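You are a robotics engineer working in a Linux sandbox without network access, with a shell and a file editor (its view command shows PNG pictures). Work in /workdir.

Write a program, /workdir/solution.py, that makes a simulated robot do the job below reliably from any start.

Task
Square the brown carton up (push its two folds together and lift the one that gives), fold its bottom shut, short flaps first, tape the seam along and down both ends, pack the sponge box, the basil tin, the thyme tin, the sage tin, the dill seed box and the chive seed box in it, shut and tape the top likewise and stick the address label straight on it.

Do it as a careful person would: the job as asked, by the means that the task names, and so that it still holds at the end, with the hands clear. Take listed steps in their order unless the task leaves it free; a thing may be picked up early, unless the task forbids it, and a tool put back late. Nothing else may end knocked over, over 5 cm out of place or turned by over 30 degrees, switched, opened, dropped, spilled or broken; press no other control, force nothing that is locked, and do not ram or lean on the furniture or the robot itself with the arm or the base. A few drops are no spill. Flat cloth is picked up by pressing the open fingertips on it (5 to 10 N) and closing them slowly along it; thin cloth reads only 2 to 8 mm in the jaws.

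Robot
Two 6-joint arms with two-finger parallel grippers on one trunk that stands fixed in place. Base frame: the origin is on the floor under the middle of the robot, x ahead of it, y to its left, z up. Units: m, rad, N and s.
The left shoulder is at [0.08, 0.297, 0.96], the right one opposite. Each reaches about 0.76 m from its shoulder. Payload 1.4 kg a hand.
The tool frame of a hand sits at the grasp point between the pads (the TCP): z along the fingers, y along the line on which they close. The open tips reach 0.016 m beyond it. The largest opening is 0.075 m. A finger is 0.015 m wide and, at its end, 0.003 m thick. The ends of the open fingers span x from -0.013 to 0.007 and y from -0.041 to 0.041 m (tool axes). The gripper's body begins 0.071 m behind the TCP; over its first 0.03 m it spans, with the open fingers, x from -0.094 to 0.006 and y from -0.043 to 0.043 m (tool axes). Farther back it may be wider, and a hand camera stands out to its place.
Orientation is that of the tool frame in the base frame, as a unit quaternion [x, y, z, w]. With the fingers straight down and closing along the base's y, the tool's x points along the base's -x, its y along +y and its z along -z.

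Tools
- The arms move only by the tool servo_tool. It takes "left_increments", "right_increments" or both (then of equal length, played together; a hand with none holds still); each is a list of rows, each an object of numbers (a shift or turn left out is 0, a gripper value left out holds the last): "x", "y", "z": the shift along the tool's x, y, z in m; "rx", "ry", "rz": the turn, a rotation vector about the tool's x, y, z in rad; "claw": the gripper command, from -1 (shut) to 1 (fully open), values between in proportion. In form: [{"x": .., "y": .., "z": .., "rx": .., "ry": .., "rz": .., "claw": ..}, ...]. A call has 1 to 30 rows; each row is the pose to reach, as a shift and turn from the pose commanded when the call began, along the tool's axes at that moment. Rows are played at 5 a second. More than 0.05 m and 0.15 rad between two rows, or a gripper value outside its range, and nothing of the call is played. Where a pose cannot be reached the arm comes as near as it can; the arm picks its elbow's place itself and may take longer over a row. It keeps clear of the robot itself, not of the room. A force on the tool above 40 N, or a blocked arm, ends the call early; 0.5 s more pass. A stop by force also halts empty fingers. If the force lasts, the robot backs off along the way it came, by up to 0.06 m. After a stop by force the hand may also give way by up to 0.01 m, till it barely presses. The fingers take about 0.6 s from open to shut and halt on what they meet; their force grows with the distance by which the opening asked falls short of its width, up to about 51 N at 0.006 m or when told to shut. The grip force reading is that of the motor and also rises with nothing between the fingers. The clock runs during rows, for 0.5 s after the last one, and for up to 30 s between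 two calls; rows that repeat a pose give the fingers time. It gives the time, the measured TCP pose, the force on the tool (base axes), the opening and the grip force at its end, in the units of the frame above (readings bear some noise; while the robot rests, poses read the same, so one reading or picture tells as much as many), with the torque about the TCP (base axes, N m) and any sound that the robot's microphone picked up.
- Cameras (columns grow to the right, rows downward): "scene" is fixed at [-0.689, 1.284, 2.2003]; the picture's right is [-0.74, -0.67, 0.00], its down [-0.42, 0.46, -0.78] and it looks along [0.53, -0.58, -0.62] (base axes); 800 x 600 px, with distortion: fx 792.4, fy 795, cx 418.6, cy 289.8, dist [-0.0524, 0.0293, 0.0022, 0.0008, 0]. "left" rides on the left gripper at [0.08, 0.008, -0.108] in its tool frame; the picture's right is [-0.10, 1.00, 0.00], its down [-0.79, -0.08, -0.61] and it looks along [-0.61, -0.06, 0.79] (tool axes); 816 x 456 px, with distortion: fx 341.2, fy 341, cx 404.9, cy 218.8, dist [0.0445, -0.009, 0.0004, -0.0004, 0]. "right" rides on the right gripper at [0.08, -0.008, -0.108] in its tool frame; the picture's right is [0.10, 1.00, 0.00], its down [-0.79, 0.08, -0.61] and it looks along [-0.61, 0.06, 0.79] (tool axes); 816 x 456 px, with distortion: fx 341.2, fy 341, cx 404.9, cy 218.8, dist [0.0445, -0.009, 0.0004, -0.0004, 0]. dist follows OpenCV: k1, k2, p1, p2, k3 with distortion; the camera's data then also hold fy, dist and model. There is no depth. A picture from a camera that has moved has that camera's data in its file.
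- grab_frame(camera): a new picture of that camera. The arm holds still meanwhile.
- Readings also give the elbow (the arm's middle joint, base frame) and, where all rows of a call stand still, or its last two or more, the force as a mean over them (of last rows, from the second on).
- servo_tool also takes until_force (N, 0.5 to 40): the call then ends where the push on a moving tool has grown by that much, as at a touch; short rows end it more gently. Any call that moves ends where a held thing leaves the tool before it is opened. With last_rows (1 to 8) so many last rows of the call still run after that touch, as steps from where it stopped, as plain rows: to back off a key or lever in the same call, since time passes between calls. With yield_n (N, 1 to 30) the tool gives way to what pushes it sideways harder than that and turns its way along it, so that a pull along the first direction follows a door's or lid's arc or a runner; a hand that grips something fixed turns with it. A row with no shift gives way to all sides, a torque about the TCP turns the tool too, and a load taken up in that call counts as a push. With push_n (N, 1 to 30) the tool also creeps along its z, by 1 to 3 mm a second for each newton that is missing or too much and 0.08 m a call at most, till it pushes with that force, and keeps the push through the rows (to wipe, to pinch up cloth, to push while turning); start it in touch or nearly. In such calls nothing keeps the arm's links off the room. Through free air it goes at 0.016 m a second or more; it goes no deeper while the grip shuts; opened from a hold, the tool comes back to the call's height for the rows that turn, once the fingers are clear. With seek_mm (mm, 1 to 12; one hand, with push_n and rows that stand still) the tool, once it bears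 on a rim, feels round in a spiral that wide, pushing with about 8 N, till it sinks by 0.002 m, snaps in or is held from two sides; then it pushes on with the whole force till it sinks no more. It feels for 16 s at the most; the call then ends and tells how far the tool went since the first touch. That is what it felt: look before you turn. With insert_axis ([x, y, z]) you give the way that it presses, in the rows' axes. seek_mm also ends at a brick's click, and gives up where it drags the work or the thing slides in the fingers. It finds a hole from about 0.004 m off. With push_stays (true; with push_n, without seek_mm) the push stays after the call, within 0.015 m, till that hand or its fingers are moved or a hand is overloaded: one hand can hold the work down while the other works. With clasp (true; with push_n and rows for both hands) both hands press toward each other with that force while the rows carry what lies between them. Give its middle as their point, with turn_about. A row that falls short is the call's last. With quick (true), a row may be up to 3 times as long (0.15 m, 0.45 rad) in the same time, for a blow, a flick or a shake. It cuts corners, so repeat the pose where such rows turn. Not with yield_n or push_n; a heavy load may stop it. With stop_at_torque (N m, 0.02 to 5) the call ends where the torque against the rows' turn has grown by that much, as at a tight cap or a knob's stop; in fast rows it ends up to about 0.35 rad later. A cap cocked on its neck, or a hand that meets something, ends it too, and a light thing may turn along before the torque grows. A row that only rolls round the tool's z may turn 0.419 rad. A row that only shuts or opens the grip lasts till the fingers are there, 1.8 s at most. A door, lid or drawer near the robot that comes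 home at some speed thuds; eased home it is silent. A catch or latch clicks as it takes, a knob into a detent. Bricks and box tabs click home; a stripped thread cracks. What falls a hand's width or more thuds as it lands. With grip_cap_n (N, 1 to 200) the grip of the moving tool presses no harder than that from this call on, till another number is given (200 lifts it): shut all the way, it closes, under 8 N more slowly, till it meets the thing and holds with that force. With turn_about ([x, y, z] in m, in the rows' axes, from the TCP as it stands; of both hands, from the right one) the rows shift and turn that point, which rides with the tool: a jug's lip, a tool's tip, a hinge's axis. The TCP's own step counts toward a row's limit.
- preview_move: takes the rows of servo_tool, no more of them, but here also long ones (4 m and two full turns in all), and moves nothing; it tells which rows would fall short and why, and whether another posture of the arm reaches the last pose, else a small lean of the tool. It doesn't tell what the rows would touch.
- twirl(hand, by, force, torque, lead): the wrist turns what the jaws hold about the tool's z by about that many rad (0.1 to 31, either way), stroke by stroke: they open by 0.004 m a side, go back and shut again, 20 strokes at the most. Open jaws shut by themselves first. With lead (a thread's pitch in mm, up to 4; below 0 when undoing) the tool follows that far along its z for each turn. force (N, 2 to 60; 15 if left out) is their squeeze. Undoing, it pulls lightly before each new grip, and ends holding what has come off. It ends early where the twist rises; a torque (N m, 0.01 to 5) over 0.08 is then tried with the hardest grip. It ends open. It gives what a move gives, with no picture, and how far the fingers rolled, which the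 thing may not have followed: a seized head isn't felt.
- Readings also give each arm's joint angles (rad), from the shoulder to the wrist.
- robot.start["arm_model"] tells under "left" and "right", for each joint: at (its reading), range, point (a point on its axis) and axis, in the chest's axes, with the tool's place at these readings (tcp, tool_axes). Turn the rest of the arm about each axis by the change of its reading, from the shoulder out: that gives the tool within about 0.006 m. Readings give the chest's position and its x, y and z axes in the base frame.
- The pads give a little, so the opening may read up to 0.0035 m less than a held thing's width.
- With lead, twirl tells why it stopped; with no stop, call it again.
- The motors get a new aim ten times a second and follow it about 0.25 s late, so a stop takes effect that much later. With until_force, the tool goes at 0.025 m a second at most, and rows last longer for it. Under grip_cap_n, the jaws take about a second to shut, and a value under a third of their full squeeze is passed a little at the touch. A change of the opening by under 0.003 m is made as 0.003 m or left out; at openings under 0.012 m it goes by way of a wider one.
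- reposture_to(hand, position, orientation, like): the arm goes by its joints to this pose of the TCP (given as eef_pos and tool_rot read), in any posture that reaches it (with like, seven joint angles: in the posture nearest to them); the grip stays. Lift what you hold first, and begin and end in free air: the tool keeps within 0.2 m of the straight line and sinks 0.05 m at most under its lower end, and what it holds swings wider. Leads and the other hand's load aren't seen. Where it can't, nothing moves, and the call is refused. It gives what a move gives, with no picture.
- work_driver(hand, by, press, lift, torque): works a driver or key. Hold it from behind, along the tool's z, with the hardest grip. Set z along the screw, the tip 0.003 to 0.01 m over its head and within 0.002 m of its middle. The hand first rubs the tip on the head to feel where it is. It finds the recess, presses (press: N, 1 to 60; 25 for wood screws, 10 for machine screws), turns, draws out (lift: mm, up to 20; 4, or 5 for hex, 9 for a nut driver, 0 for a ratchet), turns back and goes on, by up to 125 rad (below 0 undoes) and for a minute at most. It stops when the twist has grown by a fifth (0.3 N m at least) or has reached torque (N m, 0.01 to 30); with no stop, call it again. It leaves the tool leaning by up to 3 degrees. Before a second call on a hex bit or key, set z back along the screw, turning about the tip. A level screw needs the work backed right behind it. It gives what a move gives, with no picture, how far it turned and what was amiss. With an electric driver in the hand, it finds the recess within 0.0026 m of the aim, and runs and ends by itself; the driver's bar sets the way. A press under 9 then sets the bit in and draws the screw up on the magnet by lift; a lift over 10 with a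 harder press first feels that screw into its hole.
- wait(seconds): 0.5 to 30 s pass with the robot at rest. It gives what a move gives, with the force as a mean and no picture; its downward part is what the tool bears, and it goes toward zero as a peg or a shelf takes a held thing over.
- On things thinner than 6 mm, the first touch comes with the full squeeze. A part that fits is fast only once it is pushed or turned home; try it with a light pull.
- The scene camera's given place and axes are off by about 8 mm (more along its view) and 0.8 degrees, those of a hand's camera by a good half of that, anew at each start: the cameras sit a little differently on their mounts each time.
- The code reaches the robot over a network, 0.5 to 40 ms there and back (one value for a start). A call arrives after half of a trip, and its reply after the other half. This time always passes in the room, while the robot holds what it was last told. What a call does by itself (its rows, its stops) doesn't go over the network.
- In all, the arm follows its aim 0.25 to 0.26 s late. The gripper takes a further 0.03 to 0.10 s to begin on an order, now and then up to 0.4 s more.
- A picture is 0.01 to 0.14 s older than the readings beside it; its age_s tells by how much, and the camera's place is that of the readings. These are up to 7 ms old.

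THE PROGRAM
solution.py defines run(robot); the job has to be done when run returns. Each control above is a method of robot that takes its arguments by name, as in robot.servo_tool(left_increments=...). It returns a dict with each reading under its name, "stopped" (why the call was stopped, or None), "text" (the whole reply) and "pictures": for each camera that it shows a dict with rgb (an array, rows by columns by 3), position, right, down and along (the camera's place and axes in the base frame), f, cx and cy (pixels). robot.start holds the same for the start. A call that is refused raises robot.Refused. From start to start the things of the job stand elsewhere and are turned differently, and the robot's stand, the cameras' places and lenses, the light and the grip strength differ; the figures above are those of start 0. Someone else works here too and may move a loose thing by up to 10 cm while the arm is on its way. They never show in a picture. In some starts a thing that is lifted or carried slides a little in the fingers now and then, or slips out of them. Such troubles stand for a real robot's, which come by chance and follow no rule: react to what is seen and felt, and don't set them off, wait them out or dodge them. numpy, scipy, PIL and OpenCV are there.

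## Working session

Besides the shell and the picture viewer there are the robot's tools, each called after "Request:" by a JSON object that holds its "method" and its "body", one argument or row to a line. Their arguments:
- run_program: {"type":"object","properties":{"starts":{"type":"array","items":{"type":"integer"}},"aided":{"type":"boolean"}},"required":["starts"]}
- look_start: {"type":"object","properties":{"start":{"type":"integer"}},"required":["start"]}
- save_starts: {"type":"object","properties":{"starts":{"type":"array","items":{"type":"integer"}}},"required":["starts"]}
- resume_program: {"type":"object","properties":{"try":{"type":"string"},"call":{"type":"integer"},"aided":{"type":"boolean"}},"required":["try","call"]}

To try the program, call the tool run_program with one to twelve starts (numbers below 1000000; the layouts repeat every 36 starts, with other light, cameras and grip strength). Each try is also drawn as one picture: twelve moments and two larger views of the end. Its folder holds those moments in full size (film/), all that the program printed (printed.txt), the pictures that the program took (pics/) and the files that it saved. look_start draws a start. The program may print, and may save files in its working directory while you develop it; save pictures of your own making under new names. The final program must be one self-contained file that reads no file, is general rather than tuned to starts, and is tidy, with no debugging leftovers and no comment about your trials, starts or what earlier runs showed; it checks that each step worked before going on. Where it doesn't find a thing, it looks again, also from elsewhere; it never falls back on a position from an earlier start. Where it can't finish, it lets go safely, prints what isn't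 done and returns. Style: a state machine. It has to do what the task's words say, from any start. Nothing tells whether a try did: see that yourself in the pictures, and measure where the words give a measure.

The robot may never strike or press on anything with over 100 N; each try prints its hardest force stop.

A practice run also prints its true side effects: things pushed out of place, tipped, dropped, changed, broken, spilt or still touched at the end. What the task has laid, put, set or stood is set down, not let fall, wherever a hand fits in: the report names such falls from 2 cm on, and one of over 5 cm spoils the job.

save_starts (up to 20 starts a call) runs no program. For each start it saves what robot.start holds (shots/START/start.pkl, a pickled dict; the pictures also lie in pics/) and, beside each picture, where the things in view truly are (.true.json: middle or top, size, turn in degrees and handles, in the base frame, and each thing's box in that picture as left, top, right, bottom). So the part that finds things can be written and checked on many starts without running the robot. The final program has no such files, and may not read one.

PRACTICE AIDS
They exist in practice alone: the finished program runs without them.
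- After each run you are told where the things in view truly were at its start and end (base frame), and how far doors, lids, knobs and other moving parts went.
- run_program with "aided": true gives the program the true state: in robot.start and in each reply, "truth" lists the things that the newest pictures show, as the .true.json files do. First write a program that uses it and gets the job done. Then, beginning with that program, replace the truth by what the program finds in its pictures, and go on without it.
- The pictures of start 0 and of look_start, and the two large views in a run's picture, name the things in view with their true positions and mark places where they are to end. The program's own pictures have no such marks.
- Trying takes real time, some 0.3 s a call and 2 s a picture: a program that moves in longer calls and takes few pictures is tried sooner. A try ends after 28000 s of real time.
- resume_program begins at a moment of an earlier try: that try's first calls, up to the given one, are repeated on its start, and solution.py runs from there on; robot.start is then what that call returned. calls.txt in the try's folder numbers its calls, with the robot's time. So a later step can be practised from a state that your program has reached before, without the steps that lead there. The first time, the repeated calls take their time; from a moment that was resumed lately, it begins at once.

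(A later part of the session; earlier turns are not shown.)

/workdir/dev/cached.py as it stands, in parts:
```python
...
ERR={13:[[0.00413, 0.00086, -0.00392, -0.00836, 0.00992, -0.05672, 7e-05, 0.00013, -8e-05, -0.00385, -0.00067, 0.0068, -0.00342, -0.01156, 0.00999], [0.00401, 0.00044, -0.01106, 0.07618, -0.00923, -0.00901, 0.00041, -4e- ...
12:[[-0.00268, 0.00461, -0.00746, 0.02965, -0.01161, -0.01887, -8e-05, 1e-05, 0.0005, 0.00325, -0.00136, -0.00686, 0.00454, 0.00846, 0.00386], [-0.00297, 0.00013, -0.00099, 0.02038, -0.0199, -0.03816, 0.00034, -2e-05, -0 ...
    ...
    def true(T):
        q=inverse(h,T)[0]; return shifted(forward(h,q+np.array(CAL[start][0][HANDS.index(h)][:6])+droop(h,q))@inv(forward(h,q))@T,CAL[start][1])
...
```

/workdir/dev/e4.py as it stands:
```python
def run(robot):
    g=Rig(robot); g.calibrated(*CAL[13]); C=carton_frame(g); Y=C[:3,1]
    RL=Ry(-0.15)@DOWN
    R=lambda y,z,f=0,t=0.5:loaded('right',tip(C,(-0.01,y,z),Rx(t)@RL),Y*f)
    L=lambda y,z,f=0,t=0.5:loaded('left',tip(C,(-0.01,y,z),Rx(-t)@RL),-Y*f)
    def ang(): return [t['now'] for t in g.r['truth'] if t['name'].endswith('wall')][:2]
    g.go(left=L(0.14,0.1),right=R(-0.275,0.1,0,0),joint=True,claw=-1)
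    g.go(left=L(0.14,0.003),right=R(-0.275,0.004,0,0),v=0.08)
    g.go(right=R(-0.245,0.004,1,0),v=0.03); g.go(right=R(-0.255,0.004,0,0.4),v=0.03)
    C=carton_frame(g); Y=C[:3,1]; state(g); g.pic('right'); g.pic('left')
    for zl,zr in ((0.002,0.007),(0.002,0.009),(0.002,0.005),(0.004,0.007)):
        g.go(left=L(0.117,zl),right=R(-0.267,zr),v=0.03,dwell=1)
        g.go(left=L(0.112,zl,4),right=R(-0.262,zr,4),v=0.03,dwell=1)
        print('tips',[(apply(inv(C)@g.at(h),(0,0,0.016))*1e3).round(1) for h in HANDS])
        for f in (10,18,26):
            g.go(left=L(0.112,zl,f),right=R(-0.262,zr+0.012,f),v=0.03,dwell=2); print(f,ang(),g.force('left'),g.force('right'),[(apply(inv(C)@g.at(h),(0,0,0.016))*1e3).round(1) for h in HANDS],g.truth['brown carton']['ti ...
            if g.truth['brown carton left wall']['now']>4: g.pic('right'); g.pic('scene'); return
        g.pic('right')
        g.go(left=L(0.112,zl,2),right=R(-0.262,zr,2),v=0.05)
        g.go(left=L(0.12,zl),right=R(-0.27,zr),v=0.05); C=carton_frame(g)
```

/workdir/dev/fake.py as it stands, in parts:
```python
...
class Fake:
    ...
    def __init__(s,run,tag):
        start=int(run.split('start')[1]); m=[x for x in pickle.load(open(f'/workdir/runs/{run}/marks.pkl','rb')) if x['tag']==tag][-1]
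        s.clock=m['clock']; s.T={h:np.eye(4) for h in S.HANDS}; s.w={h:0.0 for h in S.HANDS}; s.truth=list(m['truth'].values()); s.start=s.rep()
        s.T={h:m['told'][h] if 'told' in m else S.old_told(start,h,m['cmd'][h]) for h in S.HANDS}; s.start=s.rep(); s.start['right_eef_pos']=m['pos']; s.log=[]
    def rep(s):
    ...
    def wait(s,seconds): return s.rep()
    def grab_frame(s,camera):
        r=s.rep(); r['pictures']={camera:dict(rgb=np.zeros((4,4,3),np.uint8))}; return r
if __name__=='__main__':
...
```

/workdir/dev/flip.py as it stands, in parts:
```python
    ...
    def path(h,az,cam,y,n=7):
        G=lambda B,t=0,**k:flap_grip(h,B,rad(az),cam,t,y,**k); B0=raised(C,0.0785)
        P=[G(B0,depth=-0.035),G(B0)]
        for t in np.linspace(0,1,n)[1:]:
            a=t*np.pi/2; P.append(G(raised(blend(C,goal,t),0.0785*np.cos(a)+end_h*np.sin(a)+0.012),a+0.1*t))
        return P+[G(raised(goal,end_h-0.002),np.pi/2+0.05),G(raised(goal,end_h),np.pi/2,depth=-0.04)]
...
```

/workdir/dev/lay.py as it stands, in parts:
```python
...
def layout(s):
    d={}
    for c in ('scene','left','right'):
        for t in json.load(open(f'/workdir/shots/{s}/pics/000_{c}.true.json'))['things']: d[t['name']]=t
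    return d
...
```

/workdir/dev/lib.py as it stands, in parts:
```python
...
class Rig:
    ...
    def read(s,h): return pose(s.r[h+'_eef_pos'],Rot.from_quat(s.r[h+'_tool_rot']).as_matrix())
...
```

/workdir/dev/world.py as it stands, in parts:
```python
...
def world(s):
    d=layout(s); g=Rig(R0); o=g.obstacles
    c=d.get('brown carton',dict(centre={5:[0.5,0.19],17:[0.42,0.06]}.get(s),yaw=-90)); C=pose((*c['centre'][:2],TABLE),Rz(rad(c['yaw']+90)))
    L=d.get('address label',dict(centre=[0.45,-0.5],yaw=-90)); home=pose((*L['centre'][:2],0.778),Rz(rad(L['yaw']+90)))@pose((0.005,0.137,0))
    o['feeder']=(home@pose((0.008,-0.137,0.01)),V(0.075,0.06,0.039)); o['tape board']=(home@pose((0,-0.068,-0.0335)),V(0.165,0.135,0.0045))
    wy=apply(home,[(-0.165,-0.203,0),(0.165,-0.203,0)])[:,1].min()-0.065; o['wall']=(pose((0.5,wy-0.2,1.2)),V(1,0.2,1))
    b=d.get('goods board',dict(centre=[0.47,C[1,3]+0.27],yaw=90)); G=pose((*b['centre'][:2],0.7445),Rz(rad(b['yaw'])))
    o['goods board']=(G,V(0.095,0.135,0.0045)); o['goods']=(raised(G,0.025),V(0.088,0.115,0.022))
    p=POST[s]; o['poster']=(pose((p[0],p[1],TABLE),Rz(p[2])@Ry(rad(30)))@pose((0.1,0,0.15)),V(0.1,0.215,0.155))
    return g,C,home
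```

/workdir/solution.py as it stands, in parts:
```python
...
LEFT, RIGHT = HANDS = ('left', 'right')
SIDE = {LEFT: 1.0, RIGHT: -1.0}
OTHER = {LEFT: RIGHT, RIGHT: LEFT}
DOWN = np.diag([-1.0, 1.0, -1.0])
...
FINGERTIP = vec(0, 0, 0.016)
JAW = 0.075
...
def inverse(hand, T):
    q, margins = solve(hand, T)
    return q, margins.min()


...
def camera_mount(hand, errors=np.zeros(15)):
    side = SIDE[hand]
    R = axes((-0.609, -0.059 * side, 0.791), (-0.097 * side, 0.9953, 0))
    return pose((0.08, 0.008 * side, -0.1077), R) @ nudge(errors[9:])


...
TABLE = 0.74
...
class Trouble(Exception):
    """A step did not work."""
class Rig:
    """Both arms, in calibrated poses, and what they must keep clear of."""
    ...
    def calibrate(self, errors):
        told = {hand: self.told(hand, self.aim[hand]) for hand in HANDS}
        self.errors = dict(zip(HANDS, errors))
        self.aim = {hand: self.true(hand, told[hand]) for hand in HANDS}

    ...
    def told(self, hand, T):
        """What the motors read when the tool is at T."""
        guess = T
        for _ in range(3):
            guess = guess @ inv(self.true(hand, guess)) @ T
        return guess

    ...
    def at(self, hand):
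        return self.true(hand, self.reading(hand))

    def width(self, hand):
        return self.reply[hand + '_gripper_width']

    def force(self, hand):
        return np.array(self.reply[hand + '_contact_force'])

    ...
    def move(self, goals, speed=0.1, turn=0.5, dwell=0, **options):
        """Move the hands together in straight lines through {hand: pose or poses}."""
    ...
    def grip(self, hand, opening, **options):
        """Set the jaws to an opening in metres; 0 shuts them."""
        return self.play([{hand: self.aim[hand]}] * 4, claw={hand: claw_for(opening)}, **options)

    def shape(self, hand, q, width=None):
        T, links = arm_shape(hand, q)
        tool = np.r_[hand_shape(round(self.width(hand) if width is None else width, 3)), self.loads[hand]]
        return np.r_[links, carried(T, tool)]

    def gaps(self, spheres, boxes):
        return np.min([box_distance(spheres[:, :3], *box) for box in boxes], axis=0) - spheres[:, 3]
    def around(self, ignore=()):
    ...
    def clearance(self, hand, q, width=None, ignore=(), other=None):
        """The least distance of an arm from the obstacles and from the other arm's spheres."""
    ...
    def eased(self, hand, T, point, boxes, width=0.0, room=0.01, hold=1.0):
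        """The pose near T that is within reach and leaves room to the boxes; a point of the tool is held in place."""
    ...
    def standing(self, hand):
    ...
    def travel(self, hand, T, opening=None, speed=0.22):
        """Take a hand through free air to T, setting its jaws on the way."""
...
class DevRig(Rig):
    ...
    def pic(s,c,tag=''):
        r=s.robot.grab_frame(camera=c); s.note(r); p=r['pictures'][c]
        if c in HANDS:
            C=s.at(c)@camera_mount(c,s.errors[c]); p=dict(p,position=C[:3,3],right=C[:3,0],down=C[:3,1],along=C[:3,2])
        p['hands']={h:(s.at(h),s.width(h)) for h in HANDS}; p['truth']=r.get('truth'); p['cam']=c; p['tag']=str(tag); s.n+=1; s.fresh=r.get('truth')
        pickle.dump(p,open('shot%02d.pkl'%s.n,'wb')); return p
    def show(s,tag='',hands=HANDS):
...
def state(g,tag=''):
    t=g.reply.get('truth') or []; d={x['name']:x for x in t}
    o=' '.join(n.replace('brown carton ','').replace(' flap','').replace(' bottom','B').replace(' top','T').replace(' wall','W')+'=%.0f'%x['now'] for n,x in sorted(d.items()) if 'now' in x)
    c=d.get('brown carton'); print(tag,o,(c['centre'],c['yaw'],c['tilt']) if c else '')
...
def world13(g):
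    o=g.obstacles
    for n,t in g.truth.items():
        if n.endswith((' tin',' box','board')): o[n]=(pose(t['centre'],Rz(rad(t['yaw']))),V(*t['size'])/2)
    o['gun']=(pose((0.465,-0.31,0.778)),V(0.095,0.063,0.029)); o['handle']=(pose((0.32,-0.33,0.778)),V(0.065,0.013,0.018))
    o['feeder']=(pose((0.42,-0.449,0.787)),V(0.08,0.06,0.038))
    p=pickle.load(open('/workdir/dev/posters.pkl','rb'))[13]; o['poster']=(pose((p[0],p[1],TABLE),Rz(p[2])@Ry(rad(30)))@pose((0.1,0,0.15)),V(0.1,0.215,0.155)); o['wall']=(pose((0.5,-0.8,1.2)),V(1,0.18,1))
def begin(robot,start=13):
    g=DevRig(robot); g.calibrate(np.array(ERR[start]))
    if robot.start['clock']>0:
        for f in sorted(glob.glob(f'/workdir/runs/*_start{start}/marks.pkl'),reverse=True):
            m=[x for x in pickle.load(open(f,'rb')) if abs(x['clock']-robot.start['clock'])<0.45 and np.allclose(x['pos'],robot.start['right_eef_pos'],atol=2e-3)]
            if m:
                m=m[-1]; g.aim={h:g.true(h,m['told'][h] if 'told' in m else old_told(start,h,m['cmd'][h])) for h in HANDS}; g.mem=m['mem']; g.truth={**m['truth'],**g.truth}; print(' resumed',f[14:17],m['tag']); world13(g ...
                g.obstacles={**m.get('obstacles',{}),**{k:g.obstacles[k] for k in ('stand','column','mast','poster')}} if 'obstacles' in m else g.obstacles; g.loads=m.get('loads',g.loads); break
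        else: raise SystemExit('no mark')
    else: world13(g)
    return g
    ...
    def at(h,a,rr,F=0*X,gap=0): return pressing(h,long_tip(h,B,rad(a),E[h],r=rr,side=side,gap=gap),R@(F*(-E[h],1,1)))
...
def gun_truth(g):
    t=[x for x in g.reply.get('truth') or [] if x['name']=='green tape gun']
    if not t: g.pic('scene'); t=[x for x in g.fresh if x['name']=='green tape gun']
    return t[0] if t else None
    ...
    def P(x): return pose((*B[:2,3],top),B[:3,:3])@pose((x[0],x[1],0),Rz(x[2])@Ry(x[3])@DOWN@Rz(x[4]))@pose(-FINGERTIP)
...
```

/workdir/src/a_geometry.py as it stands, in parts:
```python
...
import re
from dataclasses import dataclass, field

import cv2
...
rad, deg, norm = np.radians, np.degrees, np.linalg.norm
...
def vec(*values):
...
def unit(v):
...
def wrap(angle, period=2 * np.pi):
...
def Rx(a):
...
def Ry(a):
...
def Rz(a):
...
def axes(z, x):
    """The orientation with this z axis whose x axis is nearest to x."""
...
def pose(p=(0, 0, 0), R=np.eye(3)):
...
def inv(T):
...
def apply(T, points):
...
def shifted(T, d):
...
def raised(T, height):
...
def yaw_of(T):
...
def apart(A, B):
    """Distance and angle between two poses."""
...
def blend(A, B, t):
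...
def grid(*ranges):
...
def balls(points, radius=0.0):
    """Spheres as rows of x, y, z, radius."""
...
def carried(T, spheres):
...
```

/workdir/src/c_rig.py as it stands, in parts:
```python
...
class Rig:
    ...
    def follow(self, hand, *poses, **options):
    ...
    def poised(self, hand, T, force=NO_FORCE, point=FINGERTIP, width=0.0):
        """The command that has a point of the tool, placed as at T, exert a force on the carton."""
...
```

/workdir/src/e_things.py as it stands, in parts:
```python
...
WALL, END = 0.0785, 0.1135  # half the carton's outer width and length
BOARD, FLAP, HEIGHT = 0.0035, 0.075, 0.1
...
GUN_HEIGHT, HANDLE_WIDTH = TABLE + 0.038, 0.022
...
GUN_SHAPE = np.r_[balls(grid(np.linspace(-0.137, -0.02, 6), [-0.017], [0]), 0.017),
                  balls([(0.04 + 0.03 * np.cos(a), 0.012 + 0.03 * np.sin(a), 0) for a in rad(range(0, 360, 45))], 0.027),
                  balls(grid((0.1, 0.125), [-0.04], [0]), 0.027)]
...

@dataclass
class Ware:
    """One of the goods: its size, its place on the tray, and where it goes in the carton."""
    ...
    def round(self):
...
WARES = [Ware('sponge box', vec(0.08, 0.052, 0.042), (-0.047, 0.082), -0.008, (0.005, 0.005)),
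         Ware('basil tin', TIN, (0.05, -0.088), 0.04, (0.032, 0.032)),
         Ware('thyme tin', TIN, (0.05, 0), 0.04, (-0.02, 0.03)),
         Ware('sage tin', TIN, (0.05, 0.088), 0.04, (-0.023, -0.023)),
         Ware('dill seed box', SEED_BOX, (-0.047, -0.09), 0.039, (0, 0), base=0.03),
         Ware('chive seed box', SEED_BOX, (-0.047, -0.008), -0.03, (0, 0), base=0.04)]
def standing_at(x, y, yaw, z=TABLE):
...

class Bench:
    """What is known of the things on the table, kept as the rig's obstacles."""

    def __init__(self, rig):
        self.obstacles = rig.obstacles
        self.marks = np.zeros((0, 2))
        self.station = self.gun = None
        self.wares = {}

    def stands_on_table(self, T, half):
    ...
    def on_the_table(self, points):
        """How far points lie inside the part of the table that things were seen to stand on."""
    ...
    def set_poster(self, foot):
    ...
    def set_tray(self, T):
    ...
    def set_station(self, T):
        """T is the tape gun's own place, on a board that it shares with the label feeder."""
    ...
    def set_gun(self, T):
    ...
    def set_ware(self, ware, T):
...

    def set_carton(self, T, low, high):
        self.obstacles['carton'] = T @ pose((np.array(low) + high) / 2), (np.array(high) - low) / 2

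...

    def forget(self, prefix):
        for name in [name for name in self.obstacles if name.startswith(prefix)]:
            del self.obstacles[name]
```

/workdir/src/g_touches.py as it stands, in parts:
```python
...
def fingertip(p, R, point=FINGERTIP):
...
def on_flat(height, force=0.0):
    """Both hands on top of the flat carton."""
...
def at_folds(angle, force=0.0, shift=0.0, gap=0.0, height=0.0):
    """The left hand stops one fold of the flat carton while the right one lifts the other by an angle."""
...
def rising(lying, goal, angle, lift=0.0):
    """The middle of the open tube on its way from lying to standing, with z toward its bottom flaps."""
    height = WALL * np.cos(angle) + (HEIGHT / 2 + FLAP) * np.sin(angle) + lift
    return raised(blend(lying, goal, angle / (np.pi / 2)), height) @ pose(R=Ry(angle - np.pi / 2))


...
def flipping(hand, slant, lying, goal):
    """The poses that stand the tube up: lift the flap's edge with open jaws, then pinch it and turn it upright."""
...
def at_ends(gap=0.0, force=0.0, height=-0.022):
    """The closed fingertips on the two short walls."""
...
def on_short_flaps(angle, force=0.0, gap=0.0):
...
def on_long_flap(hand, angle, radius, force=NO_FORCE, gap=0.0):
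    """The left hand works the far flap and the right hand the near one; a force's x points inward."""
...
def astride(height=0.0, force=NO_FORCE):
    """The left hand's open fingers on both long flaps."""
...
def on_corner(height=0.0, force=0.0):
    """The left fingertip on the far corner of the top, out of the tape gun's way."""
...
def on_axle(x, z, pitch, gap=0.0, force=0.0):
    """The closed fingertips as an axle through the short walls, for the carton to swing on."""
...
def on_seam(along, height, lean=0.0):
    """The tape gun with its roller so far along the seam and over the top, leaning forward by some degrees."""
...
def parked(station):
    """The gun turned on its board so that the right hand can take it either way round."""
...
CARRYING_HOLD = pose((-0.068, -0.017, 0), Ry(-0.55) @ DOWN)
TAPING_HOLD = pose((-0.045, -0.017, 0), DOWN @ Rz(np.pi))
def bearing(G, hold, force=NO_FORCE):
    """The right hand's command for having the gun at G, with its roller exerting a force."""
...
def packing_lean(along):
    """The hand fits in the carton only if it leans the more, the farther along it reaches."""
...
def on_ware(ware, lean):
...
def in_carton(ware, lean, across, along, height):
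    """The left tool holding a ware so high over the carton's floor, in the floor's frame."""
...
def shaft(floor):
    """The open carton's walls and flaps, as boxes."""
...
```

```bash
cd /workdir; python - <<'E'
p='src/e_things.py'; s=open(p).read()
s=s.replace('''class Bench:''','''class Lie(Enum):
    """How the carton rests on the table."""
    TUBE = 'on a long wall, open at both ends'
    BOTTOM_UP = 'bottom up'
    ON_SIDE = 'on a long wall, with its bottom shut'
    UPRIGHT = 'upright'


@dataclass
class Carton:
    """The carton's place on the table, how far it is opened, and how far its upper flaps are folded in."""
    place: np.ndarray
    lie: Lie = Lie.TUBE
    opening: float = rad(2)
    flaps: np.ndarray = field(default_factory=lambda: np.zeros(4))  # far, left, near, right

    @property
    def crease(self):
        return raised(self.place, (BOTTOM_UP if self.lie is Lie.BOTTOM_UP else UPRIGHT) - TABLE)

    @property
    def bounds(self):
        """The lowest and highest corner of a box round it, in the frame of its place."""
        reach = HEIGHT / 2 + FLAP
        if self.lie is Lie.TUBE:
            over, up = 0.152 * np.cos(self.opening), 0.152 * np.sin(self.opening)
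            return vec(-reach, -END - max(over, 0), 0), vec(reach, END - min(over, 0), up + 2 * BOARD)
        if self.lie is Lie.ON_SIDE:
            return vec(-reach, -END, 0), vec(HEIGHT / 2 + BOARD, END, 2 * WALL)
        return vec(-WALL, -END, 0), vec(WALL, END, self.crease[2, 3] - TABLE + max(FLAP * np.cos(self.flaps.min()), BOARD))


class Bench:''')
a=s.index("    def set_carton"); b=s.index("    def forget")
s=s[:a]+'''    def set_carton(self, carton):
        self.carton = carton
        low, high = carton.bounds
        self.obstacles['carton'] = carton.place @ pose((low + high) / 2), (high - low) / 2

'''+s[b:]
s=s.replace("self.station = self.gun = None","self.station = self.gun = self.carton = None")
open(p,'w').write(s)
p='src/a_geometry.py'; s=open(p).read(); s=s.replace("from dataclasses import dataclass, field\n","from collections import Counter\nfrom dataclasses import dataclass, field, replace\nfrom enum import Enum\n"); open(p,'w').write(s)
E
cat > src/h_job.py <<'E'
# ------------------------------------------------------------------ the job

class State(Enum):
    SURVEY = 'find the things'
    SQUARE = 'square the carton up'
    STAND = 'stand it bottom up'
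    FOLD_SHORT = 'fold the short flaps'
    FOLD_LONG = 'fold the long flaps'
    TAPE = 'tape the seam'
    TURN = 'turn the carton upright'
    PACK = 'pack the goods'
    RETURN_GUN = 'put the tape gun back'
    LABEL = 'stick the label on'
    DONE = 'done'


REST = {hand: pose((0.33, 0.33 * side, 0.98), DOWN) for hand, side in SIDE.items()}


class Job:
    """Each state looks at the work and, unless it finds its step done, acts and comes round to look again."""

    def __init__(self, rig, bench, eyes):
        self.rig, self.bench, self.eyes = rig, bench, eyes
        self.hold = None
        self.packed = []

    # ---- helpers

    def commands(self, frame, touches):
        return {hand: self.rig.poised(hand, frame @ T, frame[:3, :3] @ force) for hand, (T, force) in touches.items()}

    def work(self, frame, *touches, **options):
        self.rig.move(*(self.commands(frame, touch) for touch in touches), **options)

    def reach(self, frame, touches, opening=0.0):
        """Bring the hands through free air to these touches, and make sure that the carton is still there."""
        for hand, T in self.commands(frame, touches).items():
            self.rig.travel(hand, T, opening)
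        self.eyes.confirm_carton(touches)

    def expect(self, **changes):
        self.bench.set_carton(replace(self.bench.carton, **changes))

    def site(self, yaws, touches, height=0.0, held=()):
        """The best place for the carton, for touches made at a height over the table and with the gun held so."""
        rig, carton = self.rig, self.bench.carton
        low, high = carton.bounds
        outline = balls(np.unique(np.r_[grid(np.linspace(low[0], high[0], 7), (low[1], high[1]), (0.004, high[2])),
                                        grid((low[0], high[0]), np.linspace(low[1], high[1], 9), (0.004, high[2]))], axis=0))
        poses = [(hand, raised(T, height), NO_LOAD) for touch in touches for hand, (T, _) in touch.items()]
        poses += [(RIGHT, raised(G, height) @ TAPING_HOLD, carried(inv(TAPING_HOLD), GUN_SHAPE)) for G in held]
        things = rig.around(('carton', 'table'))
        others = rig.around(('carton', 'table', 'gun')) if held else things

        def worth(place):
            ring = carried(place, outline)
            rooms = [rig.gaps(ring, things).min(), self.bench.on_the_table(ring) + 0.05]
            if min(rooms) < 0.002:
                return min(rooms) - 1
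            for hand, T, load in poses:
                q, margin = inverse(hand, place @ T)
                rooms.append(0.1 * margin)
                if margin < -0.4:
                    return margin
                rooms.append(rig.gaps(np.r_[rig.shape(hand, q, 0.0), carried(place @ T, load)], others).min())
            rooms = np.minimum(rooms, 0.02)
            return rooms.min() + rooms.mean() - 0.01 * norm(apart(place, carton.place) * vec(1, 0.1))

        if min(yaws) - 0.1 < yaw_of(carton.place) < max(yaws) + 0.1:
            staying = worth(carton.place) + 0.008
        else:
            staying = -np.inf
        if staying > 0.04:
            return carton.place
        places = grid(np.arange(0.32, 0.58, 0.03), np.arange(-0.18, 0.23, 0.03), yaws)
        x, y, yaw = max(places, key=lambda place: worth(standing_at(*place)))
        best = max((standing_at(x + dx, y + dy, yaw) for dx, dy in grid(*[(-0.012, 0, 0.012)] * 2)), key=worth)
        return carton.place if staying >= worth(best) else best

    def shove(self, goal):
        """Slide the standing carton between the fingertips to another place; false if it is there already."""
        carton = self.bench.carton
        if goal is carton.place:
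            return False
        start, end = carton.crease, replace(carton, place=goal).crease
        self.reach(start, at_ends(0.025, height=0.005))
        self.work(start, at_ends(force=3), speed=0.04, dwell=1)
        self.rig.move(*(self.commands(blend(start, end, t), at_ends(force=3)) for t in np.linspace(0, 1, 7)[1:]),
                      speed=0.05, turn=0.25, dwell=2)
        self.expect(place=goal)
        self.work(end, at_ends(0.025, height=0.005), speed=0.05)
        return True

    def settle(self, yaws, touches, held=()):
        """Bring the standing carton to where these touches can be made; gives the frame of its upper crease."""
        height = self.bench.carton.crease[2, 3] - TABLE
        if self.shove(self.site(rad(yaws), touches, height, held)):
            self.eyes.find_carton()
        return self.bench.carton.crease

    # ---- squaring and standing up

    def square(self):
        tube = self.eyes.find_carton()
        if tube.opening > rad(72):
            return State.STAND
        if tube.opening < rad(10):
            self.drag(self.site(rad((-10, 0, 10)), [at_folds(0, gap=0.008), at_folds(rad(75), shift=-0.12)]))
        self.open_up(self.bench.carton)
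        return State.SQUARE

    def drag(self, goal):
        start = self.bench.carton.place
        if goal is start:
            return
        self.reach(start, on_flat(0.05))
        self.work(start, on_flat(0.015), on_flat(0.009, 6), speed=0.06, dwell=2)
        self.rig.move(*(self.commands(blend(start, goal, t), on_flat(0.009, 6)) for t in (0.33, 0.67, 1)),
                      speed=0.04, turn=0.2, dwell=2)
        self.expect(place=goal)
        self.work(goal, on_flat(0.05))
        self.eyes.find_carton()

    def open_up(self, tube):
        """Push the folds together, then lay the tube over the other way so that it springs back to square."""
        C, start, shift = tube.place, tube.opening * (tube.opening > rad(10)), -0.12
        self.reach(C, at_folds(start, gap=0.008, height=0.05))
        self.work(C, at_folds(start, gap=0.008), speed=0.05)
        self.work(C, at_folds(start, 4), speed=0.03, dwell=1)
        if not start:
            self.work(C, at_folds(rad(4.9), 12), speed=0.03, dwell=2)
        squeeze = ((9, 17, 0), (15, 18, 0), (25, 17, 0), (35, 14, 0), (45, 10, 0), (55, 7, 0.15), (65, 5, 0.4), (75, 3, 1))
        self.work(C, *(at_folds(rad(a), force, shift * part) for a, force, part in squeeze if rad(a) > start), speed=0.04, dwell=1)

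        def over(angle, inward=0.0, down=0.0, gap=0.0):
            return {RIGHT: (at_folds(rad(angle), shift=shift, gap=gap, height=1.5 * gap)[RIGHT][0], vec(0, inward, -down))}

        stop = at_folds(0, shift=shift)[LEFT][0]
        self.work(C, over(88, 3, 3), over(88, 3, 10), speed=0.04, dwell=1)
        self.work(C, *({LEFT: (shifted(stop, step), NO_FORCE)} for step in ((0, 0.04, 0.04), (0, 0.12, 0.12), (0, 0.24, 0.2))))
        self.work(C, over(100, 2, 9), over(112, 1, 7), over(125, 0, 5), over(140, 0, 4), over(150, 0, 3), speed=0.05, dwell=10)
        self.work(C, *(over(angle, gap=0.003) for angle in (135, 120, 105, 90, 75)), over(75, gap=0.03), speed=0.06)
        self.expect(place=C @ pose(Y * shift), opening=rad(85))

    def stand(self):
        rig, carton = self.rig, self.bench.carton
        if carton.lie is Lie.BOTTOM_UP:
            return State.FOLD_SHORT
        lying = carton.place @ pose(-Y * 0.076 * np.cos(carton.opening))
        self.expect(lie=Lie.BOTTOM_UP)
        goal = self.site(rad(FOLDING_YAWS), FOLDING, BOTTOM_UP - TABLE)
        self.bench.set_carton(carton)

        def worth(way):
            reach, tip, pinch, turn = flipping(*way, lying, goal)
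            joints = [inverse(way[0], T) for T in reach + tip + turn]
            return min(min(0.1 * margin, rig.clearance(way[0], q, 0.04, ('carton',))) for q, margin in joints)

        hand, slant = max(itertools.product(HANDS, rad((30, 45, 60))), key=lambda way: min(worth(way), 0.015) - 0.01 * way[1])
        reach, tip, pinch, turn = flipping(hand, slant, lying, goal)
        rig.travel(OTHER[hand], REST[OTHER[hand]])
        rig.travel(hand, reach[0], 0.04)
        self.eyes.confirm_carton([hand])
        try:
            rig.follow(hand, reach[1], *tip, speed=0.05)
            rig.follow(hand, pinch, speed=0.03, opening={hand: 0}, dwell=3, grip_cap_n=200)
            rig.follow(hand, *turn, speed=0.08, dwell=1)
            rig.follow(hand, raised(turn[-1], -0.028), speed=0.03, dwell=1)
        finally:
            rig.grip(hand, 0.04)
            rig.follow(hand, rig.aim[hand] @ pose(-Z * 0.05))
            self.eyes.find_carton(Carton(goal, Lie.BOTTOM_UP, carton.opening), carton)
        return State.STAND

    # ---- folding

    def fold_short(self):
        if self.bench.carton.flaps[1::2].min() > rad(78):
            return State.FOLD_LONG
        B = self.settle(FOLDING_YAWS, FOLDING)
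        self.reach(B, on_short_flaps(0, gap=0.025))
        self.work(B, *(on_short_flaps(a, 4) for a in rad(np.linspace(0, 150, 16))), speed=0.06)
        self.rig.wait(8)
        self.work(B, *(on_short_flaps(a) for a in rad(np.linspace(150, 60, 10))), on_short_flaps(rad(60), gap=0.03), speed=0.06)
        self.expect(flaps=rad((0, 86, 0, 86)))
        self.eyes.find_carton()
        return State.FOLD_SHORT

    def fold_long(self):
        flaps = self.bench.carton.flaps
        if flaps[::2].min() > rad(40):
            return State.TAPE
        B = self.settle(FOLDING_YAWS, FOLDING)
        for hand in (RIGHT, LEFT):
            if flaps[2 if hand == RIGHT else 0] <= rad(40):
                self.fold_flap(B, hand, beside_folded=hand == LEFT or flaps[0] > rad(40))
        self.eyes.find_carton()
        return State.FOLD_LONG

    def fold_flap(self, B, hand, beside_folded):
        """Fold one long flap down while the other hand keeps the carton from sliding."""
        other, stop = OTHER[hand], -0.015 if beside_folded else 0.035

        def folding(angle, pressed=True):
            radius = 0.061 - angle / 9000
            push = 4.4 * min(1, angle / 12) * vec(np.cos(rad(angle)), 0, -np.sin(rad(angle)) - 0.3) * pressed
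            return {hand: on_long_flap(hand, rad(angle), radius, -8 * Z if angle == 90 and pressed else push),
                    other: on_long_flap(other, rad(1.6 * push[0]) * (stop > 0), stop, push * X, gap=0.002 * (angle == 90))}

        self.reach(B, {other: on_long_flap(other, 0, max(stop, 0.01), gap=0.022), hand: on_long_flap(hand, 0, 0.061, gap=0.022)})
        self.work(B, {other: on_long_flap(other, 0, stop, gap=0.015)})
        self.work(B, *map(folding, (0, 6, 12, 20, 30, 45, 60, 75, 88, 90)), speed=0.04)
        self.rig.wait(7)
        self.work(B, *({hand: folding(angle, False)[hand]} for angle in (80, 65, 50, 35, 20)),
                  {other: on_long_flap(other, 0, max(stop, 0.01), gap=0.022), hand: on_long_flap(hand, rad(15), 0.075, gap=0.02)}, speed=0.06)
        flaps = self.bench.carton.flaps.copy()
        flaps[2 if hand == RIGHT else 0] = rad(52)
        self.expect(flaps=flaps)

    # ---- taping

    def take_gun(self, hold):
        rig = self.rig
        for _ in range(3):
            G = self.bench.gun
            rig.travel(RIGHT, raised(G @ hold, 0.07), 0.05)
            if apart(self.eyes.find_gun(), G)[0] < 0.015:
                break
        G = self.bench.gun
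        rig.follow(RIGHT, raised(G @ hold, 0.045), G @ hold, speed=0.05, dwell=1)
        rig.grip(RIGHT, 0)
        if abs(rig.width(RIGHT) - HANDLE_WIDTH) > 0.005:
            rig.grip(RIGHT, 0.05)
            raise Trouble('the hand missed the tape gun')
        self.hold, rig.loads[RIGHT] = hold, carried(inv(hold), GUN_SHAPE)
        self.bench.set_gun(None)
        return G

    def put_gun(self, G):
        rig, hold = self.rig, self.hold
        rig.follow(RIGHT, bearing(raised(G, 0.003), hold), speed=0.05)
        rig.follow(RIGHT, G @ hold, speed=0.03, dwell=1)
        rig.grip(RIGHT, 0.05)
        self.hold, rig.loads[RIGHT] = None, NO_LOAD
        self.bench.set_gun(G)
        rig.follow(RIGHT, raised(G @ hold, 0.07))
        self.eyes.find_gun()

    def move_gun(self, goal):
        """Carry the gun low over its board to another place on it."""
        start = self.take_gun(CARRYING_HOLD)
        self.rig.follow(RIGHT, *(bearing(raised(blend(start, goal, t), 0.03), self.hold) for t in np.linspace(0, 1, 5)), speed=0.07)
        self.put_gun(goal)

    def tape(self):
        rig, bench = self.rig, self.bench
        if bench.carton.flaps.min() > rad(80):
            return State.TURN if bench.carton.lie is Lie.BOTTOM_UP else State.RETURN_GUN
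        park = parked(bench.station)
        if apart(bench.gun, park)[1] > rad(20):
            self.move_gun(park)
        B = self.settle((45, 55, 65), [astride(), on_corner()], TAPING)
        G = self.take_gun(TAPING_HOLD)
        rig.follow(RIGHT, bearing(raised(G, 0.06), self.hold), speed=0.08)
        rig.travel(RIGHT, bearing(B @ on_seam(-0.16, -0.05), self.hold), speed=0.15)
        self.hold = self.eyes.find_hold(self.hold)
        rig.loads[RIGHT] = carried(inv(self.hold), GUN_SHAPE)
        self.lay_tape(B)
        rig.travel(LEFT, REST[LEFT])
        rig.travel(RIGHT, bearing(raised(park, 0.05), self.hold), speed=0.15)
        self.put_gun(park)
        self.eyes.find_carton()
        return State.TAPE

    def lay_tape(self, B):
        """Roll the tape up one short wall, along the seam and down the other, then cut it."""
        rig = self.rig

        def gun(along, height, lean=0, push=NO_FORCE):
            return {RIGHT: bearing(B @ on_seam(along, height, lean), self.hold, B[:3, :3] @ push)}

        def left(touch):
            return self.commands(B, touch)

        self.reach(B, astride(0.07), 0.055)
        self.work(B, astride(0.01), astride(force=-20 * Z), speed=0.05, dwell=2)
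        self.expect(flaps=rad([90] * 4))
        rig.move(gun(-0.14, -0.06), gun(-0.125, -0.06, 0, 6.5 * Y) | left(astride(force=-20 * Z - 4 * Y)), speed=0.04, dwell=2)
        rig.move(gun(-0.125, -0.008, 0, 6.5 * Y), speed=0.03, dwell=1)
        rig.move(gun(-0.128, -0.004) | left(astride(force=-20 * Z)), gun(-0.128, 0.012), gun(-0.108, 0.018),
                 gun(-0.102, 0.0115, 0, -7 * Z), speed=0.04, dwell=1)
        rig.move(gun(-0.05, 0.0115, 0, -7 * Z), speed=0.03, dwell=1)
        self.work(B, astride(0.06), speed=0.06)
        rig.travel(LEFT, left(on_corner(0.025))[LEFT], 0)
        self.work(B, on_corner(force=2), on_corner(force=24), speed=0.06, dwell=2)
        rig.move(gun(0.03, 0.0115, 26, -7 * Z), gun(0.105, 0.0115, 52, -7 * Z), speed=0.05, turn=0.3, dwell=1)
        rig.move(gun(0.11, 0.014, 52), gun(0.129, 0.012, 52), gun(0.13, -0.008, 52), gun(0.125, -0.012, 52, -5.5 * Y), speed=0.04, dwell=1)
        rig.move(gun(0.125, -0.066, 52, -5.5 * Y), speed=0.03, dwell=1)
        for lean in (40, 33):
            rig.move(gun(0.125, -0.066, lean, -5.5 * Y), speed=0.04, turn=0.25, dwell=2)
        rig.move(gun(0.135, -0.066, 36), gun(0.17, -0.04, 36), speed=0.05, dwell=1)
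        self.work(B, on_corner(force=2), speed=0.05, dwell=1)
        self.work(B, on_corner(0.04), speed=0.08)

    def return_gun(self):
        distance, angle = apart(self.bench.gun, self.bench.station)
        if distance < 0.02 and angle < rad(12):
            return State.LABEL
        self.move_gun(self.bench.station)
        return State.RETURN_GUN

    # ---- turning over and packing

    def turn(self):
        carton = self.bench.carton
        if carton.lie is Lie.UPRIGHT:
            return State.PACK
        if carton.lie is Lie.BOTTOM_UP:
            self.settle((-8, 0, 8), TURNING)
            self.swing(*FIRST_QUARTER, Lie.ON_SIDE, 0.013)
        else:
            self.swing(*SECOND_QUARTER, Lie.UPRIGHT, -0.035)
        return State.TURN

    def swing(self, start, top, end, lie, travel):
        """Lift the carton on an off-centre axle, let it swing by a quarter turn and set it down."""
        carton = self.bench.carton
        C = carton.place
        self.reach(C, on_axle(*start, gap=0.02))
        try:
            self.work(C, on_axle(*start, force=8), speed=0.05, dwell=1)
            self.work(C, *(on_axle(*np.add(start, np.subtract(top, start) * t), force=8) for t in (0.35, 0.7, 1)),
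                      speed=0.04, turn=0.3, dwell=4)
            self.work(C, on_axle(*end, force=8), speed=0.035, dwell=2)
            self.work(C, on_axle(*end, gap=0.02), speed=0.05)
        finally:
            self.eyes.find_carton(Carton(C @ pose(X * travel), lie, carton.opening), carton)

    def pack(self):
        waiting = [ware for ware in WARES if ware not in self.packed]
        if not waiting:
            return State.FOLD_SHORT
        if not self.packed:
            self.settle((-35, -20, -5), PACKING)
            self.rig.travel(RIGHT, REST[RIGHT])
        self.stow(waiting[0], self.pick(waiting[0]))
        self.eyes.find_carton()
        return State.PACK

    def pick(self, ware):
        """Take a ware by its top with the left hand; gives the hand's lean."""
        rig, opening, ideal = self.rig, min(JAW, ware.size[1] + 0.022), packing_lean(np.mean(ware.along))
        ways = grid(rad(np.arange(0, 360, 45 if ware.round else 180)), ideal + rad((-25, -15, -8, 0, 8)))
        for _ in range(3):
            place = self.bench.wares[ware.name]

            def worth(way):
                q, margin = inverse(LEFT, place @ pose(R=Rz(way[0])) @ on_ware(ware, way[1]))
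                room = rig.clearance(LEFT, q, opening, ('table', 'tray', ware.name))
                return 3 * min(margin, 0.15) + 40 * min(room, 0.012) - 0.02 * abs(q[5]) - 0.3 * abs(way[1] - ideal)

            turn, lean = max(ways, key=worth)
            grasp = pose(R=Rz(turn)) @ on_ware(ware, lean)
            rig.travel(LEFT, raised(place @ grasp, 0.06), opening)
            if apart(self.eyes.find_ware(ware), place)[0] < 0.015:
                break
        T = self.bench.wares[ware.name] @ grasp
        rig.follow(LEFT, raised(T, 0.035), T, speed=0.06, dwell=1)
        rig.grip(LEFT, 0, force=15)
        if abs(rig.width(LEFT) - ware.size[1]) > 0.005:
            rig.grip(LEFT, opening)
            raise Trouble(f'the hand missed the {ware.name}')
        rig.loads[LEFT] = balls(inv(grasp)[:3, 3], ware.size[2] / 2 + 0.005)
        rig.follow(LEFT, raised(T, 0.06))
        self.bench.forget(ware.name)
        return lean

    def stow(self, ware, lean):
        rig, floor = self.rig, raised(self.bench.carton.place, 0.008)
        boxes, held = shaft(floor) + rig.around(('carton', 'table')), inv(on_ware(ware, lean))
        rig.loads[LEFT], load = NO_LOAD, rig.loads[LEFT]

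        def fitted(across, along, height, room, hold):
            T = floor @ in_carton(ware, lean, across, along, height)
            T = rig.eased(LEFT, T, held[:3, 3], boxes, ware.size[1] + 0.006, room, hold)
            thing = inv(floor) @ T @ held
            return raised(T, height + abs(thing[2, :3]) @ ware.size / 2 - thing[2, 3])

        over = max(0.048, ware.base + 0.014)
        way = [fitted(0, 0.023, height, 0.012, 0.3) for height in (0.19, 0.14, 0.1, over + 0.015)]
        down = [fitted(ware.across, ware.along[0], over, 0.005, 1)]
        down += [fitted(ware.across, along, ware.base + 0.003, 0.005, 2) for along in ware.along]
        rig.loads[LEFT] = load
        rig.travel(LEFT, way[0])
        rig.loads[LEFT] = NO_LOAD
        try:
            rig.follow(LEFT, *way[1:], speed=0.08)
            rig.follow(LEFT, *down, speed=0.04, dwell=1)
            rig.grip(LEFT, ware.size[1] + 0.008)
            self.packed.append(ware)
            rig.follow(LEFT, raised(down[-1], 0.03), way[-1], speed=0.05)
            if ware is WARES[0]:
                rig.grip(LEFT, 0)
                rig.follow(LEFT, *(rig.eased(LEFT, floor @ T, FINGERTIP, boxes, 0.0, 0.005, 2) for T in MAKING_ROOM), speed=0.04)
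        finally:
            rig.follow(LEFT, *way[2::-1])


E
cat >> src/g_touches.py <<'E'
# What the hands must be able to reach in each step.
FOLDING_YAWS = (0, 10, 20)
FOLDING = [on_short_flaps(0, gap=0.02), on_short_flaps(rad(90)),
           {hand: on_long_flap(hand, 0, 0.061, gap=0.02) for hand in HANDS},
           {hand: on_long_flap(hand, 0, -0.015, gap=0.015) for hand in HANDS}]
TAPING = [on_seam(-0.15, -0.06), on_seam(-0.11, 0.018), on_seam(0.03, 0.012, 26), on_seam(0.125, 0.012, 52),
          on_seam(0.125, -0.066, 33), on_seam(0.17, -0.04, 36)]
# The axle's place and the hands' pitch where a quarter turn begins, at its top and at its end.
FIRST_QUARTER = (-0.055, 0.125, rad(-55)), (-0.016, 0.195, rad(10)), (0, 0.132, rad(10))
SECOND_QUARTER = (-0.045, WALL, rad(-30)), (-0.035, 0.138, rad(10)), (-0.033, 0.095, rad(10))
TURNING = [on_axle(x, z + TABLE - BOTTOM_UP, pitch, 0.02) for x, z, pitch in FIRST_QUARTER + SECOND_QUARTER[::2]]
PACKING = [{LEFT: (raised(in_carton(ware, 0, ware.across, ware.along[0], ware.base), TABLE + 0.008 - UPRIGHT), NO_FORCE)}
           for ware in (WARES[0], WARES[1], WARES[5])]
# The closed fingers push the first ware against the near wall.
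MAKING_ROOM = [fingertip((across, 0.006, height), Rz(np.pi / 2) @ Rx(roll) @ Ry(-0.1) @ np.diag([1.0, -1, -1]))
               for across, height, roll in ((0.035, 0.06, -0.15), (0.035, 0.026, -0.15), (-0.014, 0.026, 0.05), (0, 0.07, 0))]


E
sed -i 's/^@dataclass\nclass Ware/XX/' src/e_things.py; python - <<'E'
p='/workdir/src/e_things.py'; s=open(p).read(); s=s.replace("@dataclass\nclass Ware","@dataclass(eq=False)\nclass Ware"); open(p,'w').write(s)
E
mkdir -p dev2; cat > dev2/over.py <<'E'
# ---- development overlay
import pickle,glob,time,os,sys,traceback
np.set_printoptions(precision=4, suppress=True, linewidth=200)
V=vec
class DevRig(Rig):
    def __init__(s,robot):
        s.truth={}; s.n=0; s.marks=[]; s.verbose=True; Rig.__init__(s,robot); s.note(robot.start); s.fake=type(robot).__name__=='Fake'
    def note(s,r):
        for t in r.get('truth') or []:
            s.truth[t['name']]=t
    def play(s,rows,*a,**k):
        where=[f for f in traceback.extract_stack() if f.name not in ('play','move','follow','work','travel','reach','grip')][-1]
        m={h:min(s.margin(h,r[h]) for r in rows[::3]+rows[-1:]) for h in rows[0]}
        for h in m:
            if m[h]<-0.03: print('  limit',h,round(m[h],2),where.name,where.lineno)
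        if s.fake:
            for h in rows[0]:
                g=min((s.gap(h,r[h]) for r in rows[::2]+rows[-1:]),key=lambda x:x[1])
                if g[1]<2: print('  gap',h,g,where.name,where.lineno)
        try: Rig.play(s,rows,*a,**k)
        finally:
            s.note(s.reply); log(s,where)
        if s.reply.get('sound'): print('  sound',s.reply['clock'],s.reply['sound'],where.name)
    def pic(s,c,tag=''):
        r=s.robot.grab_frame(camera=c); s.note(r); p=r['pictures'][c]
        if c in HANDS:
            C=s.at(c)@camera_mount(c,s.errors[c]); p=dict(p,position=C[:3,3],right=C[:3,0],down=C[:3,1],along=C[:3,2])
        p['hands']={h:(s.at(h),s.width(h)) for h in HANDS}; p['truth']=r.get('truth'); p['cam']=c; p['tag']=str(tag); s.n+=1; s.fresh={t['name']:t for t in r.get('truth') or []}
        pickle.dump(p,open('shot%02d.pkl'%s.n,'wb')); return p
    def gap(s,h,T,ignore=('carton','table','tray','gun','board')):
        sp=s.shape(h,inverse(h,T)[0]); d={n:s.gaps(sp,[b]).min() for n,b in s.obstacles.items() if not n.startswith(ignore) and not n.endswith(('tin','box'))}
        n=min(d,key=d.get); return n,round(d[n]*1e3)
def brief(truth):
    d={x['name']:x for x in truth or []}
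    o=' '.join(n.replace('brown carton ','').replace(' flap','').replace(' bottom','B').replace(' top','T').replace(' wall','W').replace('front','f').replace('back','b').replace('left','l').replace('right','r')+'%.0f'%x['now'] for n,x in sorted(d.items()) if 'now' in x)
    for n in ('brown carton','green tape gun','address label'):
        c=d.get(n)
        if c: o+=f" |{n.split()[-1]} {c['centre']} {c['yaw']:.0f} {c['tilt']}"
    return o
def log(g,where):
    with open('log.txt','a') as f:
        r=g.reply; f.write(f"{r['clock']:.1f} {where.name}:{where.lineno} {brief(r.get('truth'))} "+' '.join(f"{h[0]}{(apply(g.at(h),FINGERTIP)*1e3).round().astype(int).tolist()}F{np.round(g.force(h)).astype(int).tolist()}w{g.width(h)*1e3:.0f}" for h in HANDS)+(' STOP '+r['stopped'] if r['stopped'] else '')+'\n')
def lookat(h,eye,target,roll):
    f=unit(V(*target)-V(*eye)); return pose(eye,axes(f,np.cross(Z+1e-3*X,f))@Rz(roll))@inv(camera_mount(h))
def peek(g,h,eye,target,tag=''):
    other=g.standing(OTHER[h]); best=[]
    for a in np.arange(0,6.28,0.2):
        T=lookat(h,eye,target,a)@camera_mount(h)@pose(R=Rx(-0.3))@inv(camera_mount(h)); q,m=inverse(h,T)
        best.append((min(m-0.08,0)*3+min(g.clearance(h,q,other=other),0.04)*10-0.02*norm(q-inverse(h,g.aim[h])[0]),a,T))
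    sc,a,T=max(best,key=lambda x:x[0]); g.travel(h,T); return g.pic(h,tag)
class TruthEyes:
    def __init__(s,rig,bench): s.rig,s.bench=rig,bench
    def fresh(s,name):
        if name not in {t['name'] for t in s.rig.reply.get('truth') or []}: s.rig.pic('scene',name)
        return s.rig.truth.get(name)
    def find_carton(s,*guesses):
        old=(guesses or [s.bench.carton])[0]
        if s.rig.fake: s.bench.set_carton(old); return old
        s.rig.pic('scene','carton'); t=s.rig.truth; c=t['brown carton']; now=lambda n,d=0: rad(t['brown carton '+n]['now']) if 'brown carton '+n in s.rig.fresh else d
        z,tilt=c['centre'][2],c['tilt']; opening=now('left wall',now('right wall',old.opening)); yaw=wrap(rad(c['yaw']+90),np.pi); P=standing_at(*c['centre'][:2],yaw)
        if tilt<20: new=Carton(P,Lie.TUBE,opening)
        elif tilt>160: new=Carton(P@pose((0,0.003,0)),Lie.ON_SIDE,opening)
        elif z>0.83: new=Carton(P@pose((0.0762,0.003,0)),Lie.BOTTOM_UP,opening,V(*[now(n+' bottom flap',d) for n,d in zip(('back','left','front','right'),old.flaps)]))
        else: new=Carton(P@pose((-0.0762,0.003,0)),Lie.UPRIGHT,opening,V(*[now(n+' top flap',d) for n,d in zip(('front','left','back','right'),old.flaps)]))
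        print(' seen',new.lie.name,new.place[:2,3].round(3),deg(yaw_of(new.place)).round(),'off',(apply(inv(old.place),new.place[:3,3])*1e3).round()[:2],'open',deg(opening).round(),deg(new.flaps).round())
        s.bench.set_carton(new); return new
    def confirm_carton(s,hands): pass
    def find_gun(s):
        if not s.rig.fake:
            t=s.fresh('green tape gun')
            if t:
                G=standing_at(*t['centre'][:2],rad(t['yaw']),GUN_HEIGHT); print(' gun off',(apply(inv(s.bench.gun),G[:3,3])*1e3).round(),round(deg(apart(G,s.bench.gun)[1])),t['tilt']); s.bench.set_gun(G)
        return s.bench.gun
    def find_hold(s,H):
        if s.rig.fake: return H
        t=s.fresh('green tape gun'); T=s.rig.at(RIGHT)
        def res(x):
            G=T@inv(H)@pose((x[0],0,x[1]),Ry(x[2])); return np.r_[G[:3,3]-t['centre'],apply(G,(-0.093,-0.017,0))-t['handles'][0],0.06*(np.arccos(G[2,2])-rad(t['tilt']))]
        r=least_squares(res,np.zeros(3)); x=r.x; print('  hold',(x*(1e3,1e3,57.3)).round(1),'res',(r.fun*1e3).round(1))
        return H if norm(r.fun)>0.02 else inv(pose((x[0],0,x[1]),Ry(x[2])))@H
    def find_ware(s,ware):
        if not s.rig.fake:
            t=s.fresh(ware.name); s.bench.set_ware(ware,standing_at(*t['centre'][:2],rad(t['yaw']),t['centre'][2]))
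        return s.bench.wares[ware.name]
def furnish(job,start):
    sys.path.insert(0,'/workdir/dev'); from lay import layout
    d=layout(start); b=job.bench; p=pickle.load(open('/workdir/dev/posters.pkl','rb'))[start]; b.set_poster(standing_at(*p))
    L=d.get('address label',dict(centre=[0.45,-0.5],yaw=-90)); b.set_station(standing_at(*L['centre'][:2],rad(L['yaw']+90),GUN_HEIGHT)@pose((0.005,0.137,0))); b.set_gun(b.station)
    W=[w for w in WARES if w.name in d]; A=V(*[w.on_tray for w in W]); P=V(*[d[w.name]['centre'][:2] for w in W]); a,q=A-A.mean(0),P-P.mean(0); yaw=np.arctan2((a[:,0]*q[:,1]-a[:,1]*q[:,0]).sum(),(a*q).sum())
    T=standing_at(*P.mean(0),yaw)@pose((*-A.mean(0),0)); b.set_tray(T)
    for w in WARES: t=d.get(w.name); b.set_ware(w,standing_at(*t['centre'][:2],rad(t['yaw']),t['centre'][2]) if t else T@pose((*w.on_tray,0.009+w.size[2]/2)))
    c=d.get('brown carton',dict(centre={5:[0.5,0.19],17:[0.42,0.06]}.get(start),yaw=-90)); b.set_carton(Carton(standing_at(*c['centre'][:2],rad(c['yaw']+90))))
    lo,hi=b.carton.bounds; b.stands_on_table(b.carton.place@pose((lo+hi)/2),(hi-lo)/2)
def begin(robot,start=13):
    g=DevRig(robot); g.calibrate(np.array(ERR.get(start,np.zeros((2,15))))); b=Bench(g); job=Job(g,b,TruthEyes(g,b)); furnish(job,start); job.state=State.SQUARE
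    if robot.start['clock']>0:
        for f in sorted(glob.glob(f'/workdir/runs/*_start{start}/marks.pkl'),reverse=True):
            m=[x for x in pickle.load(open(f,'rb')) if abs(x['clock']-robot.start['clock'])<0.45 and np.allclose(x['pos'],robot.start['right_eef_pos'],atol=2e-3)]
            if m:
                m=m[-1]; g.aim={h:g.true(h,m['told'][h]) for h in HANDS}; g.truth={**m['truth'],**g.truth}; print(' resumed',f[14:17],m['tag']); g.loads=m['loads']
                if 'carton' in m:
                    b.set_carton(Carton(m['carton'][0],Lie[m['carton'][1]],*m['carton'][2:])); b.set_gun(m['gun']); job.hold=m['hold']; job.packed=[w for w in WARES if w.name in m['packed']]; job.state=State[m['state']]
                    for w in job.packed: b.forget(w.name)
                break
        else: raise SystemExit('no mark')
    return job
def mark(job,tag):
    g=job.rig; c=job.bench.carton
    g.marks.append(pickle.loads(pickle.dumps(dict(tag=tag,clock=g.reply['clock'],pos=g.reply['right_eef_pos'],told={h:g.told(h,g.aim[h]) for h in HANDS},truth=g.truth,loads=g.loads,carton=(c.place,c.lie.name,c.opening,c.flaps),gun=job.bench.gun,hold=job.hold,packed=[w.name for w in job.packed],state=job.state.name)))); pickle.dump(g.marks,open('marks.pkl','wb')); print('MARK',tag,round(g.reply['clock'],1))
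def drive(job,until,limit=40):
    last=None
    for k in range(limit):
        if job.state is not last: mark(job,job.state.name+str(k)); last=job.state
        if job.state in until: return
        job.state=getattr(job,job.state.name.lower())()
E
cat > dev2/mk.sh <<'E'
#!/bin/bash
cd /workdir; cat src/[a-eg-h]_*.py dev/cached.py dev2/over.py "$@" > solution.py
E
chmod +x dev2/mk.sh
cat > dev2/x1.py <<'E'
def run(robot):
    job=begin(robot); b=job.bench; b.set_gun(parked(b.station)); b.set_carton(Carton(standing_at(0.416,0.02,rad(-19)),Lie.UPRIGHT,rad(87)))
    job.packed=list(WARES)
    for w in WARES: b.forget(w.name)
    job.eyes.find_carton(); job.eyes.find_gun(); job.state=State.FOLD_SHORT
    drive(job,[State.LABEL],9)
E
dev2/mk.sh dev2/x1.py; python dev/fake.py 066_start13 packed 2>&1 | tail -40
```

```text
 resumed 066 packed
MARK FOLD_SHORT0 567.3
MARK FOLD_LONG2 595.2
MARK TAPE4 628.0
Traceback (most recent call last):
  File "/workdir/dev/fake.py", line 31, in <module>
    os.makedirs('/tmp/fake',exist_ok=True); os.chdir('/tmp/fake'); t=time.time(); r=Fake(sys.argv[1],sys.argv[2]); S.run(r); print('clock',r.clock,'cpu',time.time()-t)
                                                                                                                   ~~~~~^^^
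  File "/workdir/solution.py", line 1452, in run
    drive(job,[State.LABEL],9)
    ~~~~~^^^^^^^^^^^^^^^^^^^^^
  File "/workdir/solution.py", line 1446, in drive
    job.state=getattr(job,job.state.name.lower())()
              ~~~~~~~~~~~~~~~~~~~~~~~~~~~~~~~~~~~^^
  File "/workdir/solution.py", line 1174, in tape
    G = self.take_gun(TAPING_HOLD)
  File "/workdir/solution.py", line 1145, in take_gun
    raise Trouble('the hand missed the tape gun')
solution.Trouble: the hand missed the tape gun
```

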